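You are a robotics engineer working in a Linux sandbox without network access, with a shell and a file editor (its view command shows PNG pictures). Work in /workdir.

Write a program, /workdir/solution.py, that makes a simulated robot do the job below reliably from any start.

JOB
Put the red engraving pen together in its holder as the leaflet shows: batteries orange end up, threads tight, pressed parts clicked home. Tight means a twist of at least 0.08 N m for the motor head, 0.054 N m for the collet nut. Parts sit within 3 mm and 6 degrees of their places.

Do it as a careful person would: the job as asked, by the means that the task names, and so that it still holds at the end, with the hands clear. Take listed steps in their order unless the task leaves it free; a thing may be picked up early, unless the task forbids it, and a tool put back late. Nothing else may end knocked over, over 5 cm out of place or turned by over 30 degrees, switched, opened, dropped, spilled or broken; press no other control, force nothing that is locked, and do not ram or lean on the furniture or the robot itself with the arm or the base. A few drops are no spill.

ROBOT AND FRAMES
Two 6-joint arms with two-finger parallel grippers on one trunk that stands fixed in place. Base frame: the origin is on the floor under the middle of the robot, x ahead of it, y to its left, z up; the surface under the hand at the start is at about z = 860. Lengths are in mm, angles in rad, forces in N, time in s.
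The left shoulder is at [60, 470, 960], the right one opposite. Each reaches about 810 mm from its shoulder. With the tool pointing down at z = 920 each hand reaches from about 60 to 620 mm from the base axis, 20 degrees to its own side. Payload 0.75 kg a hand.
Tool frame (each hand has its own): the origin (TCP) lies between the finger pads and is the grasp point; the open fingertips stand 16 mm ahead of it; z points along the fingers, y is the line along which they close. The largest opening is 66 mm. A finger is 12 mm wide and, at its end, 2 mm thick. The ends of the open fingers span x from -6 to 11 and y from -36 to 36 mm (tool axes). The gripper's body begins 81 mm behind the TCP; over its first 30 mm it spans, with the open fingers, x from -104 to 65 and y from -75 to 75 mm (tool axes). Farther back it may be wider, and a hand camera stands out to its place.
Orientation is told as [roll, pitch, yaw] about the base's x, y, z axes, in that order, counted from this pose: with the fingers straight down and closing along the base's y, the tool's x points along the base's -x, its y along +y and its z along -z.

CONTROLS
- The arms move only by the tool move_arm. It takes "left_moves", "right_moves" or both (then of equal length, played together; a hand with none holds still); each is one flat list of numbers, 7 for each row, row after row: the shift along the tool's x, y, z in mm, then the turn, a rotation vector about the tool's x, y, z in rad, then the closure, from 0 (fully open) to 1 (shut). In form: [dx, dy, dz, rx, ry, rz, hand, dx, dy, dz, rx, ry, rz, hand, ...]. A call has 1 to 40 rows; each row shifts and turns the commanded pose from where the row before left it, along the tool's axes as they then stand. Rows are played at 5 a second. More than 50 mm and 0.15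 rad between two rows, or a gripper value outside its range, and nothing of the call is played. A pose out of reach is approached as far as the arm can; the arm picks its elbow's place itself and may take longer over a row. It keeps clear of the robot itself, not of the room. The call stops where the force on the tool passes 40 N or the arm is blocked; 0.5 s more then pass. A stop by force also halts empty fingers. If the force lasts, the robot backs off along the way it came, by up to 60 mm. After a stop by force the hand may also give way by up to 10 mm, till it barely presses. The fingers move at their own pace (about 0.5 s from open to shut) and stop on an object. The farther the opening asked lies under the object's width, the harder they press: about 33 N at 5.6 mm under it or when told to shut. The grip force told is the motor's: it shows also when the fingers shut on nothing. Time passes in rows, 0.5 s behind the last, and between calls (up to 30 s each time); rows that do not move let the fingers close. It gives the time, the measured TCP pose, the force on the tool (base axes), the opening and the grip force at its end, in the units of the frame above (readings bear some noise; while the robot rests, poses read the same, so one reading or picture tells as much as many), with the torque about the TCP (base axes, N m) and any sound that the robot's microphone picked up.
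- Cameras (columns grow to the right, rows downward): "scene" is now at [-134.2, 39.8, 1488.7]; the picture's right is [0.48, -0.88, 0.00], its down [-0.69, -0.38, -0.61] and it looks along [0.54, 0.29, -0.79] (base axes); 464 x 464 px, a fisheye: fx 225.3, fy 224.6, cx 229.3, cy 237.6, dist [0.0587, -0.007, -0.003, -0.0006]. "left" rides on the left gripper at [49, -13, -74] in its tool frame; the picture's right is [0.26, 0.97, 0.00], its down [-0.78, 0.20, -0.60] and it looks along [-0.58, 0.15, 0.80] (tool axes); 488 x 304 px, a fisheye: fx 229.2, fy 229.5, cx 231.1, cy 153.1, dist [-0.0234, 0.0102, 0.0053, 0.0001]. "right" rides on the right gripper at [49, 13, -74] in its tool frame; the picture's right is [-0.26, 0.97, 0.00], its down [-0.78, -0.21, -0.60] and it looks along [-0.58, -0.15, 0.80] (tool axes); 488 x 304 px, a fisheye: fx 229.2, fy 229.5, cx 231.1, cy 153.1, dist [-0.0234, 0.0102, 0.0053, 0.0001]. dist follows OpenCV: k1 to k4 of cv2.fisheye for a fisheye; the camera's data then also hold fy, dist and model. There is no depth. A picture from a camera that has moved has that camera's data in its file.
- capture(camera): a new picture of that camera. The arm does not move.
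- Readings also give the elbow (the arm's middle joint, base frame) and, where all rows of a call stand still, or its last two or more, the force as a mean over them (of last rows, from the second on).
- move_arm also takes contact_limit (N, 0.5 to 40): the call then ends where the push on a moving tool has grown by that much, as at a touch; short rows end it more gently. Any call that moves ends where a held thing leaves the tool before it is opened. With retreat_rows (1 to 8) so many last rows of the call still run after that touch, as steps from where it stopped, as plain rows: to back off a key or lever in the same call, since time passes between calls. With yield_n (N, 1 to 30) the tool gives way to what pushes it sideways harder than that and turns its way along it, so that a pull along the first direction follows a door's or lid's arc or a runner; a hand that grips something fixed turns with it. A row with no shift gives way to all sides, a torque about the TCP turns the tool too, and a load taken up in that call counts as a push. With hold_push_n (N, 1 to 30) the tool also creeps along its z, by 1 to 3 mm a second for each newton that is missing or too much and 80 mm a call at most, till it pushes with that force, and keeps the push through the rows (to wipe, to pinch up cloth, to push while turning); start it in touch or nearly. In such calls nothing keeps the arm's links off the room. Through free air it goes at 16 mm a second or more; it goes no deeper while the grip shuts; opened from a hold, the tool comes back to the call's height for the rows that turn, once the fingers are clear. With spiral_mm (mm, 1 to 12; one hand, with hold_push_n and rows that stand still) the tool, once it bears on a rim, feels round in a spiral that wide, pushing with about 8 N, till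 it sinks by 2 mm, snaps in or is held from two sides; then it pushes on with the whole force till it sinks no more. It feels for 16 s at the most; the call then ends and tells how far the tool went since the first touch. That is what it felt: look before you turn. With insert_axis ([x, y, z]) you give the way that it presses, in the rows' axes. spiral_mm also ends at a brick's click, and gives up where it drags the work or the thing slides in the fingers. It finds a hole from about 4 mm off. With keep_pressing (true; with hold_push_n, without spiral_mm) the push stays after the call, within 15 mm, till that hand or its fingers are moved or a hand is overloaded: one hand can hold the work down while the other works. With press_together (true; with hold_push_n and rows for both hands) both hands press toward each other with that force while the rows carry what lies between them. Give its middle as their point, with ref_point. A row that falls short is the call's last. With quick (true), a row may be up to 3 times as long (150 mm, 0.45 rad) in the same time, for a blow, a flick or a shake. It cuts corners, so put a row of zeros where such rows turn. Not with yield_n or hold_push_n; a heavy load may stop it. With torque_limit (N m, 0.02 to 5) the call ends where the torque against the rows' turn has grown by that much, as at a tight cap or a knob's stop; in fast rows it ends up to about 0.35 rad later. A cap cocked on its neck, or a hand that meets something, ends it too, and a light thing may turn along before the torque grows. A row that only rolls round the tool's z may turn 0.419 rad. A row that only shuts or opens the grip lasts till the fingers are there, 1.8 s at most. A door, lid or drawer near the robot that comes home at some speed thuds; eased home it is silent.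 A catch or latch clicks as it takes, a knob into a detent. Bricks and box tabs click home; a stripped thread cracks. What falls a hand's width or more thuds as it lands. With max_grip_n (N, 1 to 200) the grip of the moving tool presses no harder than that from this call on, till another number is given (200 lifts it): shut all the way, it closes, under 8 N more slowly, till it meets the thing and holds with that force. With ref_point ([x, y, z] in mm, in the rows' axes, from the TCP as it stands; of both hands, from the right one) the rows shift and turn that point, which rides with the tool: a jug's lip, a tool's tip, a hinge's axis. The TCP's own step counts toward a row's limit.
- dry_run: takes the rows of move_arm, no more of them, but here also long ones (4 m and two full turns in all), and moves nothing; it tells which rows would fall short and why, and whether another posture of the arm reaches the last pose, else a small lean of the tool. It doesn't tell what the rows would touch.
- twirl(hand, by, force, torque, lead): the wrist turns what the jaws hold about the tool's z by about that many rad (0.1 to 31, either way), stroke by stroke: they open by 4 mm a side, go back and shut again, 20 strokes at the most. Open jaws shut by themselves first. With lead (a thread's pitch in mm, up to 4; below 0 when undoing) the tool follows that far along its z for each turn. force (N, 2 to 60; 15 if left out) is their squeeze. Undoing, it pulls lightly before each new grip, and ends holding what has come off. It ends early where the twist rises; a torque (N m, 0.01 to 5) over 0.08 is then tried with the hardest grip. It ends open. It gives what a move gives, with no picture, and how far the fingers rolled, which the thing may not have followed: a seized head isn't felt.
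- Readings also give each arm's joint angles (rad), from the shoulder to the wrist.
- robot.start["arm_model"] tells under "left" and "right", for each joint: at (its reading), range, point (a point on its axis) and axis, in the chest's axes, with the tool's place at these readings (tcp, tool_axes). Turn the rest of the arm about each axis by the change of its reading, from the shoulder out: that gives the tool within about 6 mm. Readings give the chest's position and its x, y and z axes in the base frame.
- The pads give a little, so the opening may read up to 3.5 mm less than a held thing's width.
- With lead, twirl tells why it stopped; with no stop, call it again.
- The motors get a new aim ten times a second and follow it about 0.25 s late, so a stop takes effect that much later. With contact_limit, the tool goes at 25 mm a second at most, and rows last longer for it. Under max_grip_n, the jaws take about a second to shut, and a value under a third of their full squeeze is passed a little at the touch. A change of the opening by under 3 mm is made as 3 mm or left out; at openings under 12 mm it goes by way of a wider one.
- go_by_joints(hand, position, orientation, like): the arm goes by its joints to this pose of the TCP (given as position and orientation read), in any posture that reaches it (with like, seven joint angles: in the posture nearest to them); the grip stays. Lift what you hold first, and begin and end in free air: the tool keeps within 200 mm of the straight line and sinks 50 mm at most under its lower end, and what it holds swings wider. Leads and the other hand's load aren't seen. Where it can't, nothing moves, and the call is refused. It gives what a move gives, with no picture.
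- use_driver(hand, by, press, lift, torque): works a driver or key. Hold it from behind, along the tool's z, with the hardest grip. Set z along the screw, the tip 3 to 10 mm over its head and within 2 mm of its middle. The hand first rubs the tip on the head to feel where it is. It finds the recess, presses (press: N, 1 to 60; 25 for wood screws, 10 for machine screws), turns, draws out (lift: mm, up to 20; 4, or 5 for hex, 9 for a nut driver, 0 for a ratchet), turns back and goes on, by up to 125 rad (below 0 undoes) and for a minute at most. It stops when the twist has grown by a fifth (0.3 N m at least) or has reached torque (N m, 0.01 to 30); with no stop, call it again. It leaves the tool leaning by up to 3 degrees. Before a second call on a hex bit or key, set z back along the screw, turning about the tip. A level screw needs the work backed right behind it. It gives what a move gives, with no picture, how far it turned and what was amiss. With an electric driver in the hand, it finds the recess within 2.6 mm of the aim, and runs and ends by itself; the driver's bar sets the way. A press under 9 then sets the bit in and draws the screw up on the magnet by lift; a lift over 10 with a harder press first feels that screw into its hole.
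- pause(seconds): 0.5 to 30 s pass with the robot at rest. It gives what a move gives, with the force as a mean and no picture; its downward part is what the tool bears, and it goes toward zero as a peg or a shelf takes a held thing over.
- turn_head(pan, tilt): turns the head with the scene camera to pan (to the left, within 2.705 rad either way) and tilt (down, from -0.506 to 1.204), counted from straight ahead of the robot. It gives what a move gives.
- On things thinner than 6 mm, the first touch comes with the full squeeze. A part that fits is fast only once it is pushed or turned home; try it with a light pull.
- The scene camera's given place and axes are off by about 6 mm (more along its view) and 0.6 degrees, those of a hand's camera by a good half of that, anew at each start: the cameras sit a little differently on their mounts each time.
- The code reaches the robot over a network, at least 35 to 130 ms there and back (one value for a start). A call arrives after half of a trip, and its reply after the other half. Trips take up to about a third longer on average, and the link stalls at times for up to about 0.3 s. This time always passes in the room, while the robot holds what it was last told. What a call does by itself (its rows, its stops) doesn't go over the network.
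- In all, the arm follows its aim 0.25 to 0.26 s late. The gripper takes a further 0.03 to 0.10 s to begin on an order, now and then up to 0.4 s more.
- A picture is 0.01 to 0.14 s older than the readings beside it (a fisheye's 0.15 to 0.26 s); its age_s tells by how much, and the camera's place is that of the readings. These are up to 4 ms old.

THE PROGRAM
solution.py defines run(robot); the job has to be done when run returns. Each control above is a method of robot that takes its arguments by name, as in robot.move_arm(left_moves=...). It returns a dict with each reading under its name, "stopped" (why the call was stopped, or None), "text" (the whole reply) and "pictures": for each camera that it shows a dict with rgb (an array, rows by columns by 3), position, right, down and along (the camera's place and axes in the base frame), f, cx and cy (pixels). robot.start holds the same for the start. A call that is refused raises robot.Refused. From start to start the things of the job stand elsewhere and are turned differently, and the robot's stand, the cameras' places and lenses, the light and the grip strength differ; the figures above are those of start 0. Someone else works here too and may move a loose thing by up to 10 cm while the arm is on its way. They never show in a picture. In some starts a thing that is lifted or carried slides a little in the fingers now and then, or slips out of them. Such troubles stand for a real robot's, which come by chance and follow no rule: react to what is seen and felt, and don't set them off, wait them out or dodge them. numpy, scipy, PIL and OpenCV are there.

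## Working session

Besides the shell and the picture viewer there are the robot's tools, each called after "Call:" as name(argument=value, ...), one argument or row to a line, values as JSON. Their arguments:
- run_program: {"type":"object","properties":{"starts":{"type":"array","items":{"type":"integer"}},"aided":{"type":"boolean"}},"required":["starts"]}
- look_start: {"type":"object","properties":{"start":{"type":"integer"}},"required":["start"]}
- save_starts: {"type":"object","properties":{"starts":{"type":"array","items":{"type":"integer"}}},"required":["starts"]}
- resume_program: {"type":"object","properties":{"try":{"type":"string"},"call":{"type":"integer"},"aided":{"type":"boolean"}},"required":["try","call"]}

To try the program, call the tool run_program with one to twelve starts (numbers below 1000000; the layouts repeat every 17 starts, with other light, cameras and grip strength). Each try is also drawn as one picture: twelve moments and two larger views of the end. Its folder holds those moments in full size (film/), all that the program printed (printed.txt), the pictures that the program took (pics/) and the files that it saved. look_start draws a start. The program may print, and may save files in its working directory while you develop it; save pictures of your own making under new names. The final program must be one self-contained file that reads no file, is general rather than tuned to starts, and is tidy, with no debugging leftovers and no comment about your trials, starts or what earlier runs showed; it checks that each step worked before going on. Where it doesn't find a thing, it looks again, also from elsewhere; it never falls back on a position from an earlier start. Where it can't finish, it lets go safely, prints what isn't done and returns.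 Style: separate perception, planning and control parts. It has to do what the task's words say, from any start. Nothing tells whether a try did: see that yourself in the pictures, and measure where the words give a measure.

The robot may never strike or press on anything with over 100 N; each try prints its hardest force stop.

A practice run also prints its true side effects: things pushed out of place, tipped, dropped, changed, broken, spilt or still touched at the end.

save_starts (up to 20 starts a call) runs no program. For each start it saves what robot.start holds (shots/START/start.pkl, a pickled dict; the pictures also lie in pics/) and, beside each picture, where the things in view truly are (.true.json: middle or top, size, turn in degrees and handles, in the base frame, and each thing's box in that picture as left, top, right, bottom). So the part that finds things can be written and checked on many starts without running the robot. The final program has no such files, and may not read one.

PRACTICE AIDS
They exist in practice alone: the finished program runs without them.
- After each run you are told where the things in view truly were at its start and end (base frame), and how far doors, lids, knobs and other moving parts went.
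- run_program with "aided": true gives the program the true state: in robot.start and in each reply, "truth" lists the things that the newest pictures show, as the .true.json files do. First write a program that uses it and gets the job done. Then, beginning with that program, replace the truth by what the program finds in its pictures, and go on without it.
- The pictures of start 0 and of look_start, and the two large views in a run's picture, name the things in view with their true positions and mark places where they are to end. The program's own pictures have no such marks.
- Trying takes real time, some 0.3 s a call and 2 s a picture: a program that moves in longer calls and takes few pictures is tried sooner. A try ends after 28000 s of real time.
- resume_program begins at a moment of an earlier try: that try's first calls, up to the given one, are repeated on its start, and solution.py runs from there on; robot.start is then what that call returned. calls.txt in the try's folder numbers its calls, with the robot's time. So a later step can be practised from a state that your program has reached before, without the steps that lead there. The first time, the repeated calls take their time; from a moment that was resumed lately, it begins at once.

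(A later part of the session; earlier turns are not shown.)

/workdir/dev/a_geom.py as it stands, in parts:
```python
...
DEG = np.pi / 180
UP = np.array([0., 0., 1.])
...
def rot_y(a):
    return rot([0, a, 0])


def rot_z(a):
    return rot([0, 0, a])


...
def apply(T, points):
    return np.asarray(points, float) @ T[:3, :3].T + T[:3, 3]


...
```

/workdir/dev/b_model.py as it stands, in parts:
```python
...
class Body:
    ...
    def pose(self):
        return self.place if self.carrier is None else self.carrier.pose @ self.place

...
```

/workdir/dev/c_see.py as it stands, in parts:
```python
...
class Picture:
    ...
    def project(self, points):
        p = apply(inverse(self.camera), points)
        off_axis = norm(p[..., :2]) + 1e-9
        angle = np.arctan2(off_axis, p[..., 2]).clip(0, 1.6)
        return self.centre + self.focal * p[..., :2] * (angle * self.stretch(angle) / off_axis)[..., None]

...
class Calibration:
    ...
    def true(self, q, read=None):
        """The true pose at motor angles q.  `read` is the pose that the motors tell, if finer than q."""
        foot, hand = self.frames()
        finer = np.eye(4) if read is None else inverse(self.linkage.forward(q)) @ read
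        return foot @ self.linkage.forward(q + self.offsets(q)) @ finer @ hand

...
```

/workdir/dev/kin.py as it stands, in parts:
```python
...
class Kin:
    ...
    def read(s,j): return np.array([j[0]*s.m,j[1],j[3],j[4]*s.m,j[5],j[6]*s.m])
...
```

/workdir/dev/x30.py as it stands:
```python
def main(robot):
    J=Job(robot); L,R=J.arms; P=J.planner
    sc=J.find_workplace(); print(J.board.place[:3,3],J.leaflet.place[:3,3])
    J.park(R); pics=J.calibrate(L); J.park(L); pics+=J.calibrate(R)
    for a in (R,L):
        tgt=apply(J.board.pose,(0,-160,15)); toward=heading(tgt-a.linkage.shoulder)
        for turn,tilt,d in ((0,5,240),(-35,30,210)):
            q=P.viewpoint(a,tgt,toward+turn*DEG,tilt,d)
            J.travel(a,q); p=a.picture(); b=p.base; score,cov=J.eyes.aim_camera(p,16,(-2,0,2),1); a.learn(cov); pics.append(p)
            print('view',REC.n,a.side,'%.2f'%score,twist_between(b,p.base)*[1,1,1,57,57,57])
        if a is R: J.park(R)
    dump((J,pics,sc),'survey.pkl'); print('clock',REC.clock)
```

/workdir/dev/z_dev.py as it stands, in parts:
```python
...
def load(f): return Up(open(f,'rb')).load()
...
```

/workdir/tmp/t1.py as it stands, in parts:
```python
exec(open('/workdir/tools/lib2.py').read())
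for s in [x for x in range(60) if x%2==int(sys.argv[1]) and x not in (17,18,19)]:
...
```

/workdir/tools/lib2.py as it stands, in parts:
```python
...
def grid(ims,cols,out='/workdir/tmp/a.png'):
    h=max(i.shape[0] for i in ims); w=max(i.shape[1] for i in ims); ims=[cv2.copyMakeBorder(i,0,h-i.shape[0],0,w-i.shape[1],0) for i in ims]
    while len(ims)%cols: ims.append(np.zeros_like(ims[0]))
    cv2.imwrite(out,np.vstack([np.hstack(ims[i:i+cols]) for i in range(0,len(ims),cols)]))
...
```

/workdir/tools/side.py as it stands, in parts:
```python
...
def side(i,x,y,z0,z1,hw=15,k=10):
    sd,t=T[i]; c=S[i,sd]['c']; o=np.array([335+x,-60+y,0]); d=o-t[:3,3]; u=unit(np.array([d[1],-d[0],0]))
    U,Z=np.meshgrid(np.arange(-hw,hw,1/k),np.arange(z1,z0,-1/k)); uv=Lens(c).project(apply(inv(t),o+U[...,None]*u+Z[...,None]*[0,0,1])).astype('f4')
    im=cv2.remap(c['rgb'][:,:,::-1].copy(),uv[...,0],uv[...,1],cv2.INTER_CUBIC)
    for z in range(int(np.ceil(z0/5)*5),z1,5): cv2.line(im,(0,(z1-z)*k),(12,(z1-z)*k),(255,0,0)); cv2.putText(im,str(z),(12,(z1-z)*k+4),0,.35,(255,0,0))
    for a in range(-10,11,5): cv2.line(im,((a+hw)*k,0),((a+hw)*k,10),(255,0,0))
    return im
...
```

Call:
run_program(
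  starts=[27,28,29,30,31,32,33],
)

```text
start 27: the program ran to its end; ended at 41 s after 26 calls; force stops 0; side effects: none; picture: runs/044_start27/film.png
truly, at the start (base frame, mm): battery barrel middle [383.0, 134.0, 917.0], turned -90.0 degrees; battery middle [383.0, 189.0, 891.0], turned -90.0 degrees; battery middle [328.0, 189.0, 891.0], turned -90.0 degrees; rubber grip sleeve middle [453.0, -101.0, 872.0], turned 88.0 degrees; motor head middle [380.0, -52.0, 902.0], turned -90.0 degrees; nose ring middle [275.0, 95.0, 873.0], turned -90.0 degrees; yellow-banded burr middle [295.0, -52.0, 893.0], turned -90.0 degrees; collet nut middle [271.0, 152.0, 877.0], turned -90.0 degrees; clear guard cap middle [345.0, -124.0, 879.0], turned -34.0 degrees; assembly holder middle [355.0, 40.0, 890.0], turned -90.0 degrees; pen parts board middle [335.0, 40.0, 872.0], turned -90.0 degrees; polishing cloth middle [335.0, 346.0, 861.0], its own corners [[236.0, 453.0, 861.0], [225.0, 259.0, 861.0], [422.0, 246.0, 862.0], [433.0, 440.0, 862.0]], 100% lying open; engraving pen leaflet middle [332.0, -402.0, 993.0], turned -88.0 degrees; heart stencil middle [530.0, -135.0, 860.0], turned -94.0 degrees; leaf stencil middle [530.0, 135.0, 860.0], turned -92.0 degrees; silver polish tin lid middle [505.0, 350.0, 879.0], turned -90.0 degrees
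truly, at the end (base frame, mm): battery barrel middle [383.0, 134.0, 917.0], turned -90.0 degrees; rubber grip sleeve middle [453.0, -101.0, 872.0], turned 88.0 degrees; motor head middle [380.0, -52.0, 902.0], turned -90.0 degrees; yellow-banded burr middle [295.0, -52.0, 893.0], turned -90.0 degrees; clear guard cap middle [345.0, -124.0, 879.0], turned -34.0 degrees; assembly holder middle [355.0, 40.0, 890.0], turned -90.0 degrees; pen parts board middle [335.0, 40.0, 872.0], turned -90.0 degrees; engraving pen leaflet middle [332.0, -402.0, 993.0], turned -88.0 degrees; diamond stencil middle [535.0, 0.0, 860.0], turned -88.0 degrees; heart stencil middle [530.0, -135.0, 860.0], turned -94.0 degrees; leaf stencil middle [530.0, 135.0, 860.0], turned -92.0 degrees; top left drawer unit drawer middle [453.0, 135.0, 744.0], slid to 0.0 (shut 0.0, open 475.0); star stencil middle [535.0, -270.0, 860.0], turned -87.0 degrees; polishing cloth middle [335.0, 346.0, 861.0], its own corners [[236.0, 453.0, 861.0], [225.0, 259.0, 861.0], [422.0, 246.0, 862.0], [433.0, 440.0, 862.0]], 100% lying open; air plant middle [691.0, -1.0, 1011.0], turned -90.0 degrees; glass planter middle [700.0, 8.0, 917.0], turned -90.0 degrees
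truly, parts that move: top left drawer unit drawer slides from 0 (shut) to 475 (open) mm: 0 at the start, 0 to 0 on the way, 0 at the end

start 28: the program ran to its end; ended at 41 s after 25 calls; force stops 0; side effects: none; picture: runs/044_start28/film.png
truly, at the start (base frame, mm): battery barrel middle [483.0, 184.0, 917.0], turned -90.0 degrees; battery middle [483.0, 239.0, 891.0], turned -90.0 degrees; battery middle [428.0, 239.0, 891.0], turned -90.0 degrees; rubber grip sleeve middle [435.0, -41.0, 883.0], turned -43.0 degrees; motor head middle [480.0, -2.0, 902.0], turned -90.0 degrees; nose ring middle [375.0, 145.0, 873.0], turned -90.0 degrees; collet nut middle [371.0, 202.0, 877.0], turned -90.0 degrees; clear guard cap middle [554.0, -67.0, 870.0], turned -118.0 degrees; pen parts board middle [435.0, 90.0, 872.0], turned -90.0 degrees; assembly holder middle [455.0, 90.0, 890.0], turned -90.0 degrees; polishing cloth middle [435.0, 396.0, 861.0], its own corners [[336.0, 503.0, 861.0], [325.0, 309.0, 861.0], [522.0, 296.0, 862.0], [533.0, 490.0, 862.0]], 100% lying open; engraving pen leaflet middle [430.0, -366.0, 993.0], turned -94.0 degrees; leaf stencil middle [630.0, 185.0, 860.0], turned -92.0 degrees; heart stencil middle [630.0, -85.0, 860.0], turned -94.0 degrees; silver polish tin lid middle [605.0, 400.0, 879.0], turned -90.0 degrees; silver polish tin middle [605.0, 400.0, 870.0], turned -90.0 degrees
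truly, at the end (base frame, mm): battery barrel middle [483.0, 184.0, 917.0], turned -90.0 degrees; rubber grip sleeve middle [435.0, -41.0, 883.0], turned -43.0 degrees; motor head middle [480.0, -2.0, 902.0], turned -90.0 degrees; yellow-banded burr middle [395.0, -2.0, 893.0], turned -90.0 degrees; assembly holder middle [455.0, 90.0, 890.0], turned -90.0 degrees; pen parts board middle [435.0, 90.0, 872.0], turned -90.0 degrees; diamond stencil middle [635.0, 50.0, 860.0], turned -88.0 degrees; engraving pen leaflet middle [430.0, -366.0, 993.0], turned -94.0 degrees; heart stencil middle [630.0, -85.0, 860.0], turned -94.0 degrees; leaf stencil middle [630.0, 185.0, 860.0], turned -92.0 degrees; top left drawer unit drawer middle [553.0, 185.0, 744.0], slid to 0.0 (shut 0.0, open 475.0); star stencil middle [635.0, -220.0, 860.0], turned -87.0 degrees; polishing cloth middle [435.0, 396.0, 861.0], its own corners [[336.0, 503.0, 861.0], [325.0, 309.0, 861.0], [522.0, 296.0, 862.0], [533.0, 490.0, 862.0]], 100% lying open; second left drawer unit drawer middle [553.0, 185.0, 608.0], slid to 0.0 (shut 0.0, open 475.0); air plant middle [791.0, 49.0, 1011.0], turned -90.0 degrees; glass planter middle [800.0, 58.0, 917.0], turned -90.0 degrees
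truly, parts that move: top left drawer unit drawer slides from 0 (shut) to 475 (open) mm: 0 at the start, 0 to 0 on the way, 0 at the end; second left drawer unit drawer slides from 0 (shut) to 475 (open) mm: 0 at the start, 0 to 0 on the way, 0 at the end

start 29: the program ran to its end; ended at 40 s after 26 calls; force stops 0; side effects: none; picture: runs/044_start29/film.png
truly, at the start (base frame, mm): battery barrel middle [433.0, 184.0, 917.0], turned -90.0 degrees; battery middle [433.0, 239.0, 891.0], turned -90.0 degrees; battery middle [378.0, 239.0, 891.0], turned -90.0 degrees; rubber grip sleeve middle [459.0, -76.0, 883.0], turned 148.0 degrees; motor head middle [430.0, -2.0, 902.0], turned -90.0 degrees; nose ring middle [325.0, 145.0, 873.0], turned -90.0 degrees; collet nut middle [321.0, 202.0, 877.0], turned -90.0 degrees; clear guard cap middle [306.0, -81.0, 878.0], turned 45.0 degrees; assembly holder middle [405.0, 90.0, 890.0], turned -90.0 degrees; pen parts board middle [385.0, 90.0, 872.0], turned -90.0 degrees; engraving pen leaflet middle [364.0, -347.0, 993.0], turned -90.0 degrees; polishing cloth middle [385.0, 396.0, 861.0], its own corners [[286.0, 503.0, 861.0], [275.0, 309.0, 861.0], [472.0, 296.0, 862.0], [483.0, 490.0, 862.0]], 100% lying open; heart stencil middle [580.0, -85.0, 860.0], turned -94.0 degrees; diamond stencil middle [585.0, 50.0, 860.0], turned -88.0 degrees; leaf stencil middle [580.0, 185.0, 860.0], turned -92.0 degrees; star stencil middle [585.0, -220.0, 860.0], turned -87.0 degrees
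truly, at the end (base frame, mm): battery barrel middle [433.0, 184.0, 917.0], turned -90.0 degrees; rubber grip sleeve middle [459.0, -76.0, 883.0], turned 148.0 degrees; motor head middle [430.0, -2.0, 902.0], turned -90.0 degrees; yellow-banded burr middle [345.0, -2.0, 893.0], turned -90.0 degrees; clear guard cap middle [306.0, -81.0, 878.0], turned 45.0 degrees; assembly holder middle [405.0, 90.0, 890.0], turned -90.0 degrees; pen parts board middle [385.0, 90.0, 872.0], turned -90.0 degrees; engraving pen leaflet middle [364.0, -347.0, 993.0], turned -90.0 degrees; diamond stencil middle [585.0, 50.0, 860.0], turned -88.0 degrees; heart stencil middle [580.0, -85.0, 860.0], turned -94.0 degrees; leaf stencil middle [580.0, 185.0, 860.0], turned -92.0 degrees; top left drawer unit drawer middle [503.0, 185.0, 744.0], slid to 0.0 (shut 0.0, open 475.0); star stencil middle [585.0, -220.0, 860.0], turned -87.0 degrees; polishing cloth middle [385.0, 396.0, 861.0], its own corners [[286.0, 503.0, 861.0], [275.0, 309.0, 861.0], [472.0, 296.0, 862.0], [483.0, 490.0, 862.0]], 100% lying open; air plant middle [741.0, 49.0, 1011.0], turned -90.0 degrees; second left drawer unit drawer middle [503.0, 185.0, 608.0], slid to 0.0 (shut 0.0, open 475.0)
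truly, parts that move: top left drawer unit drawer slides from 0 (shut) to 475 (open) mm: 0 at the start, 0 to 0 on the way, 0 at the end; second left drawer unit drawer slides from 0 (shut) to 475 (open) mm: 0 at the start, 0 to 0 on the way, 0 at the end

start 30: the program ran to its end; ended at 39 s after 26 calls; force stops 0; side effects: none; picture: runs/044_start30/film.png
truly, at the start (base frame, mm): battery barrel middle [383.0, 34.0, 917.0], turned -90.0 degrees; battery middle [383.0, 89.0, 891.0], turned -90.0 degrees; battery middle [328.0, 89.0, 891.0], turned -90.0 degrees; rubber grip sleeve middle [456.0, -201.0, 872.0], turned 97.0 degrees; motor head middle [380.0, -152.0, 902.0], turned -90.0 degrees; nose ring middle [275.0, -5.0, 873.0], turned -90.0 degrees; yellow-banded burr middle [295.0, -152.0, 893.0], turned -90.0 degrees; collet nut middle [271.0, 52.0, 877.0], turned -90.0 degrees; clear guard cap middle [321.0, -233.0, 878.0], turned -53.0 degrees; pen parts board middle [335.0, -60.0, 872.0], turned -90.0 degrees; assembly holder middle [355.0, -60.0, 890.0], turned -90.0 degrees; polishing cloth middle [335.0, 246.0, 861.0], its own corners [[236.0, 353.0, 861.0], [225.0, 159.0, 861.0], [422.0, 146.0, 862.0], [433.0, 340.0, 862.0]], 100% lying open; engraving pen leaflet middle [322.0, -509.0, 993.0], turned -90.0 degrees; heart stencil middle [530.0, -235.0, 860.0], turned -94.0 degrees; star stencil middle [535.0, -370.0, 860.0], turned -87.0 degrees; diamond stencil middle [535.0, -100.0, 860.0], turned -88.0 degrees
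truly, at the end (base frame, mm): battery barrel middle [383.0, 34.0, 917.0], turned -90.0 degrees; rubber grip sleeve middle [456.0, -201.0, 872.0], turned 97.0 degrees; motor head middle [380.0, -152.0, 902.0], turned -90.0 degrees; nose ring middle [275.0, -5.0, 873.0], turned -90.0 degrees; yellow-banded burr middle [295.0, -152.0, 893.0], turned -90.0 degrees; clear guard cap middle [321.0, -233.0, 878.0], turned -53.0 degrees; assembly holder middle [355.0, -60.0, 890.0], turned -90.0 degrees; pen parts board middle [335.0, -60.0, 872.0], turned -90.0 degrees; diamond stencil middle [535.0, -100.0, 860.0], turned -88.0 degrees; heart stencil middle [530.0, -235.0, 860.0], turned -94.0 degrees; engraving pen leaflet middle [322.0, -509.0, 993.0], turned -90.0 degrees; leaf stencil middle [530.0, 35.0, 860.0], turned -92.0 degrees; top left drawer unit drawer middle [453.0, 35.0, 744.0], slid to 0.0 (shut 0.0, open 475.0); star stencil middle [535.0, -370.0, 860.0], turned -87.0 degrees; polishing cloth middle [335.0, 246.0, 861.0], its own corners [[236.0, 353.0, 861.0], [225.0, 159.0, 861.0], [422.0, 146.0, 862.0], [433.0, 340.0, 862.0]], 100% lying open; air plant middle [691.0, -101.0, 1011.0], turned -90.0 degrees
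truly, parts that move: top left drawer unit drawer slides from 0 (shut) to 475 (open) mm: 0 at the start, 0 to 0 on the way, 0 at the end

start 31: the program ran to its end; ended at 39 s after 24 calls; force stops 0; side effects: none; picture: runs/044_start31/film.png
truly, at the start (base frame, mm): battery barrel middle [433.0, 134.0, 917.0], turned -90.0 degrees; battery middle [433.0, 189.0, 891.0], turned -90.0 degrees; battery middle [378.0, 189.0, 891.0], turned -90.0 degrees; rubber grip sleeve middle [316.0, -91.0, 883.0], turned 90.0 degrees; motor head middle [430.0, -52.0, 902.0], turned -90.0 degrees; nose ring middle [325.0, 95.0, 873.0], turned -90.0 degrees; yellow-banded burr middle [345.0, -52.0, 893.0], turned -90.0 degrees; collet nut middle [321.0, 152.0, 877.0], turned -90.0 degrees; clear guard cap middle [302.0, -131.0, 879.0], turned -97.0 degrees; pen parts board middle [385.0, 40.0, 872.0], turned -90.0 degrees; assembly holder middle [405.0, 40.0, 890.0], turned -90.0 degrees; polishing cloth middle [385.0, 346.0, 861.0], its own corners [[286.0, 453.0, 861.0], [275.0, 259.0, 861.0], [472.0, 246.0, 862.0], [483.0, 440.0, 862.0]], 100% lying open; engraving pen leaflet middle [387.0, -384.0, 993.0], turned -90.0 degrees; leaf stencil middle [580.0, 135.0, 860.0], turned -92.0 degrees; silver polish tin lid middle [555.0, 350.0, 879.0], turned -90.0 degrees; silver polish tin middle [555.0, 350.0, 870.0], turned -90.0 degrees
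truly, at the end (base frame, mm): battery barrel middle [433.0, 134.0, 917.0], turned -90.0 degrees; rubber grip sleeve middle [316.0, -91.0, 883.0], turned 90.0 degrees; motor head middle [430.0, -52.0, 902.0], turned -90.0 degrees; yellow-banded burr middle [345.0, -52.0, 893.0], turned -90.0 degrees; clear guard cap middle [302.0, -131.0, 879.0], turned -97.0 degrees; assembly holder middle [405.0, 40.0, 890.0], turned -90.0 degrees; pen parts board middle [385.0, 40.0, 872.0], turned -90.0 degrees; engraving pen leaflet middle [387.0, -384.0, 993.0], turned -90.0 degrees; diamond stencil middle [585.0, 0.0, 860.0], turned -88.0 degrees; heart stencil middle [580.0, -135.0, 860.0], turned -94.0 degrees; leaf stencil middle [580.0, 135.0, 860.0], turned -92.0 degrees; top left drawer unit drawer middle [503.0, 135.0, 744.0], slid to 0.0 (shut 0.0, open 475.0); star stencil middle [585.0, -270.0, 860.0], turned -87.0 degrees; polishing cloth middle [385.0, 346.0, 861.0], its own corners [[286.0, 453.0, 861.0], [275.0, 259.0, 861.0], [472.0, 246.0, 862.0], [483.0, 440.0, 862.0]], 100% lying open; air plant middle [741.0, -1.0, 1011.0], turned -90.0 degrees; glass planter middle [750.0, 8.0, 917.0], turned -90.0 degrees
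truly, parts that move: top left drawer unit drawer slides from 0 (shut) to 475 (open) mm: 0 at the start, 0 to 0 on the way, 0 at the end

start 32: the program ran to its end; ended at 40 s after 25 calls; force stops 0; side effects: none; picture: runs/044_start32/film.png
truly, at the start (base frame, mm): battery barrel middle [483.0, 84.0, 917.0], turned -90.0 degrees; battery middle [483.0, 139.0, 891.0], turned -90.0 degrees; battery middle [428.0, 139.0, 891.0], turned -90.0 degrees; rubber grip sleeve middle [351.0, -168.0, 883.0], turned -92.0 degrees; motor head middle [480.0, -102.0, 902.0], turned -90.0 degrees; nose ring middle [375.0, 45.0, 873.0], turned -90.0 degrees; collet nut middle [371.0, 102.0, 877.0], turned -90.0 degrees; clear guard cap middle [313.0, -177.0, 870.0], turned -117.0 degrees; assembly holder middle [455.0, -10.0, 890.0], turned -90.0 degrees; pen parts board middle [435.0, -10.0, 872.0], turned -90.0 degrees; polishing cloth middle [435.0, 296.0, 861.0], its own corners [[336.0, 403.0, 861.0], [325.0, 209.0, 861.0], [522.0, 196.0, 862.0], [533.0, 390.0, 862.0]], 100% lying open; engraving pen leaflet middle [425.0, -461.0, 993.0], turned -86.0 degrees; heart stencil middle [630.0, -185.0, 860.0], turned -94.0 degrees; diamond stencil middle [635.0, -50.0, 860.0], turned -88.0 degrees
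truly, at the end (base frame, mm): battery barrel middle [483.0, 84.0, 917.0], turned -90.0 degrees; rubber grip sleeve middle [351.0, -168.0, 883.0], turned -92.0 degrees; motor head middle [480.0, -102.0, 902.0], turned -90.0 degrees; nose ring middle [375.0, 45.0, 873.0], turned -90.0 degrees; yellow-banded burr middle [395.0, -102.0, 893.0], turned -90.0 degrees; clear guard cap middle [313.0, -177.0, 870.0], turned -117.0 degrees; assembly holder middle [455.0, -10.0, 890.0], turned -90.0 degrees; pen parts board middle [435.0, -10.0, 872.0], turned -90.0 degrees; diamond stencil middle [635.0, -50.0, 860.0], turned -88.0 degrees; heart stencil middle [630.0, -185.0, 860.0], turned -94.0 degrees; leaf stencil middle [630.0, 85.0, 860.0], turned -92.0 degrees; top left drawer unit drawer middle [553.0, 85.0, 744.0], slid to 0.0 (shut 0.0, open 475.0); engraving pen leaflet middle [425.0, -461.0, 993.0], turned -86.0 degrees; star stencil middle [635.0, -320.0, 860.0], turned -87.0 degrees; polishing cloth middle [435.0, 296.0, 861.0], its own corners [[336.0, 403.0, 861.0], [325.0, 209.0, 861.0], [522.0, 196.0, 862.0], [533.0, 390.0, 862.0]], 100% lying open; air plant middle [791.0, -51.0, 1011.0], turned -90.0 degrees
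truly, parts that move: top left drawer unit drawer slides from 0 (shut) to 475 (open) mm: 0 at the start, 0 to 0 on the way, 0 at the end; second left drawer unit drawer slides from 0 (shut) to 475 (open) mm: 0 at the start, 0 to 0 on the way, 0 at the end

start 33: the program ran to its end; ended at 44 s after 26 calls; force stops 0; side effects: none; picture: runs/044_start33/film.png
truly, at the start (base frame, mm): battery barrel middle [433.0, 84.0, 917.0], turned -90.0 degrees; battery middle [433.0, 139.0, 891.0], turned -90.0 degrees; battery middle [378.0, 139.0, 891.0], turned -90.0 degrees; rubber grip sleeve middle [268.0, -189.0, 872.0], turned 106.0 degrees; motor head middle [430.0, -102.0, 902.0], turned -90.0 degrees; nose ring middle [325.0, 45.0, 873.0], turned -90.0 degrees; yellow-banded burr middle [345.0, -102.0, 893.0], turned -90.0 degrees; collet nut middle [321.0, 102.0, 877.0], turned -90.0 degrees; clear guard cap middle [302.0, -141.0, 879.0], turned -89.0 degrees; assembly holder middle [405.0, -10.0, 890.0], turned -90.0 degrees; pen parts board middle [385.0, -10.0, 872.0], turned -90.0 degrees; polishing cloth middle [385.0, 296.0, 861.0], its own corners [[286.0, 403.0, 861.0], [275.0, 209.0, 861.0], [472.0, 196.0, 862.0], [483.0, 390.0, 862.0]], 100% lying open; engraving pen leaflet middle [387.0, -430.0, 993.0], turned -91.0 degrees; leaf stencil middle [580.0, 85.0, 860.0], turned -92.0 degrees; heart stencil middle [580.0, -185.0, 860.0], turned -94.0 degrees; diamond stencil middle [585.0, -50.0, 860.0], turned -88.0 degrees
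truly, at the end (base frame, mm): battery barrel middle [433.0, 84.0, 917.0], turned -90.0 degrees; rubber grip sleeve middle [268.0, -189.0, 872.0], turned 106.0 degrees; motor head middle [430.0, -102.0, 902.0], turned -90.0 degrees; nose ring middle [325.0, 45.0, 873.0], turned -90.0 degrees; yellow-banded burr middle [345.0, -102.0, 893.0], turned -90.0 degrees; clear guard cap middle [302.0, -141.0, 879.0], turned -89.0 degrees; assembly holder middle [405.0, -10.0, 890.0], turned -90.0 degrees; pen parts board middle [385.0, -10.0, 872.0], turned -90.0 degrees; diamond stencil middle [585.0, -50.0, 860.0], turned -88.0 degrees; engraving pen leaflet middle [387.0, -430.0, 993.0], turned -91.0 degrees; heart stencil middle [580.0, -185.0, 860.0], turned -94.0 degrees; leaf stencil middle [580.0, 85.0, 860.0], turned -92.0 degrees; top left drawer unit drawer middle [503.0, 85.0, 744.0], slid to 0.0 (shut 0.0, open 475.0); star stencil middle [585.0, -320.0, 860.0], turned -87.0 degrees; polishing cloth middle [385.0, 296.0, 861.0], its own corners [[286.0, 403.0, 861.0], [275.0, 209.0, 861.0], [472.0, 196.0, 862.0], [483.0, 390.0, 862.0]], 100% lying open; air plant middle [741.0, -51.0, 1011.0], turned -90.0 degrees
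truly, parts that move: top left drawer unit drawer slides from 0 (shut) to 475 (open) mm: 0 at the start, 0 to 0 on the way, 0 at the end
```

```bash
cd /workdir; for d in runs/04[12]_*; do echo $d $(grep -E '^(cal|view) ' $d/printed.txt | awk '{printf "%s ", $4}') $(grep -E 'Error|Trouble|clock|REFUSED' $d/printed.txt | cut -c1-150); done
```

```text
runs/04[12]_*grep: runs/04[12]_*/printed.txt: No such file or directory
grep: runs/04[12]_*/printed.txt: No such file or directory
```

```bash
cd /workdir
for d in runs/04[34]_*; do echo $d $(grep -E '^(cal|view) ' $d/printed.txt | awk '{printf "%s ", $4}') $(grep -E 'Error|Trouble|clock|REFUSED' $d/printed.txt | cut -c1-150); done
cat > tools/truth17.py <<'E'
# layout: sleeve (x,y,z,yaw,lying), cap (x,y,z,yaw), board, leaflet (x,y,yaw)
import json,glob
LAY={}
for s in list(range(17))+list(range(20,60)):
    for c in ('scene','left','right'):
        for t in json.load(open(f'/workdir/shots/{s}/pics/000_{c}.true.json'))['things']:
            for key,n in (('sleeve','rubber grip'),('cap','clear guard'),('board','pen parts board'),('leaflet','engraving pen leaflet')):
                if t['name'].startswith(n): LAY.setdefault(s%17,{})[key]=(np.array(t['centre']),t['yaw']+90,t['tilt'])
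def surveys():
    out={}
    for f in sorted(glob.glob('/workdir/runs/04[034]_*/survey.pkl')): out[int(f.split('start')[1].split('/')[0])%17]=f
    return dict(sorted(out.items()))
def true_pose(k,name,J):
    c,yaw,tilt=LAY[k][name]; L={'sleeve':28,'cap':46}[name]; c=c-LAY[k]['board'][0]*[1,1,0]-[0,0,860]
    if tilt<45: T=pose(c-UP*L/2)
    else:
        R=rot_z(yaw*DEG)@rot_y(tilt*DEG); T=pose(c-R[:,2]*L/2,R)
    return J.board.pose@T
E
cat > tmp/t3.py <<'E'
exec(open('/workdir/tools/lib2.py').read()); exec(open('/workdir/tools/truth17.py').read())
rows=[]
ks=[int(a) for a in sys.argv[2:]]; name=sys.argv[1]
for k,f in surveys().items():
    if k not in ks: continue
    J,pics,sc=load(f); T=true_pose(k,name,J); L={'sleeve':28,'cap':46}[name]
    for p in pics:
        u=p.project(apply(T,UP*L/2)); z=3; W=94
        im=cv2.resize(np.ascontiguousarray(p.rgb[::-1,::-1,::-1]),None,fx=z,fy=z,interpolation=cv2.INTER_CUBIC)
        to=lambda u:(int((487.5-u[0])*z),int((303.5-u[1])*z))
        cv2.circle(im,to(p.project(apply(T,UP*(L+9)))),3,(0,0,255),-1)
        cx,cy=to(u); im=cv2.copyMakeBorder(im,W,W,W,W,0)[max(cy,0):max(cy,0)+2*W,max(cx,0):max(cx,0)+2*W].copy()
        if im.shape[:2]!=(2*W,2*W): im=np.zeros((2*W,2*W,3),'u1')
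        cv2.putText(im,'%d %s'%(k,p.arm.side[0]),(3,14),0,.5,(255,0,0),1); rows.append(im)
grid(rows,10)
E
python tmp/t3.py cap 0 1 2 3 4 5 6 8 11
```

```text
runs/043_start21 0.59 0.52 0.61 0.57 0.57 0.41 0.48 0.56 0.61 0.56 clock 36.2
runs/043_start22 0.61 0.53 0.61 0.51 0.48 0.48 0.48 0.53 0.54 0.56 clock 39.3
runs/043_start23 0.23 0.48 0.22 0.54 0.55 0.55 0.48 0.54 0.45 0.24 clock 39.1
runs/043_start24 0.55 0.52 0.56 0.57 0.56 0.54 0.51 0.51 0.57 0.52 clock 36.2
runs/043_start25 0.24 0.51 0.25 0.62 0.59 0.59 0.57 0.60 0.37 0.53 clock 38.7
runs/043_start26 0.63 0.55 0.63 0.55 0.59 0.55 0.47 0.55 0.62 0.58 clock 36.9
runs/043_start34 0.58 0.54 0.60 0.59 0.59 0.59 0.50 0.60 0.56 0.57 clock 41.8
runs/043_start36 0.57 0.52 0.58 0.57 0.57 0.59 0.52 0.52 0.59 0.55 clock 37.2
runs/044_start27 0.61 0.56 0.61 0.54 0.58 0.56 0.51 0.53 0.62 0.61 clock 40.9
runs/044_start28 0.63 0.50 0.57 0.60 0.55 0.57 0.56 0.55 0.62 0.58 clock 41.1
runs/044_start29 0.57 0.53 0.60 0.55 0.55 0.54 0.47 0.56 0.57 0.53 clock 40.0
runs/044_start30 0.59 0.54 0.62 0.56 0.59 0.56 0.46 0.55 0.58 0.59 clock 39.4
runs/044_start31 0.63 0.59 0.63 0.58 0.61 0.60 0.55 0.57 0.64 0.60 clock 39.1
runs/044_start32 0.50 0.45 0.52 0.56 0.60 0.57 0.55 0.54 0.54 0.51 clock 39.5
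runs/044_start33 0.60 0.52 0.61 0.61 0.62 0.60 0.56 0.60 0.59 0.59 clock 43.4
```

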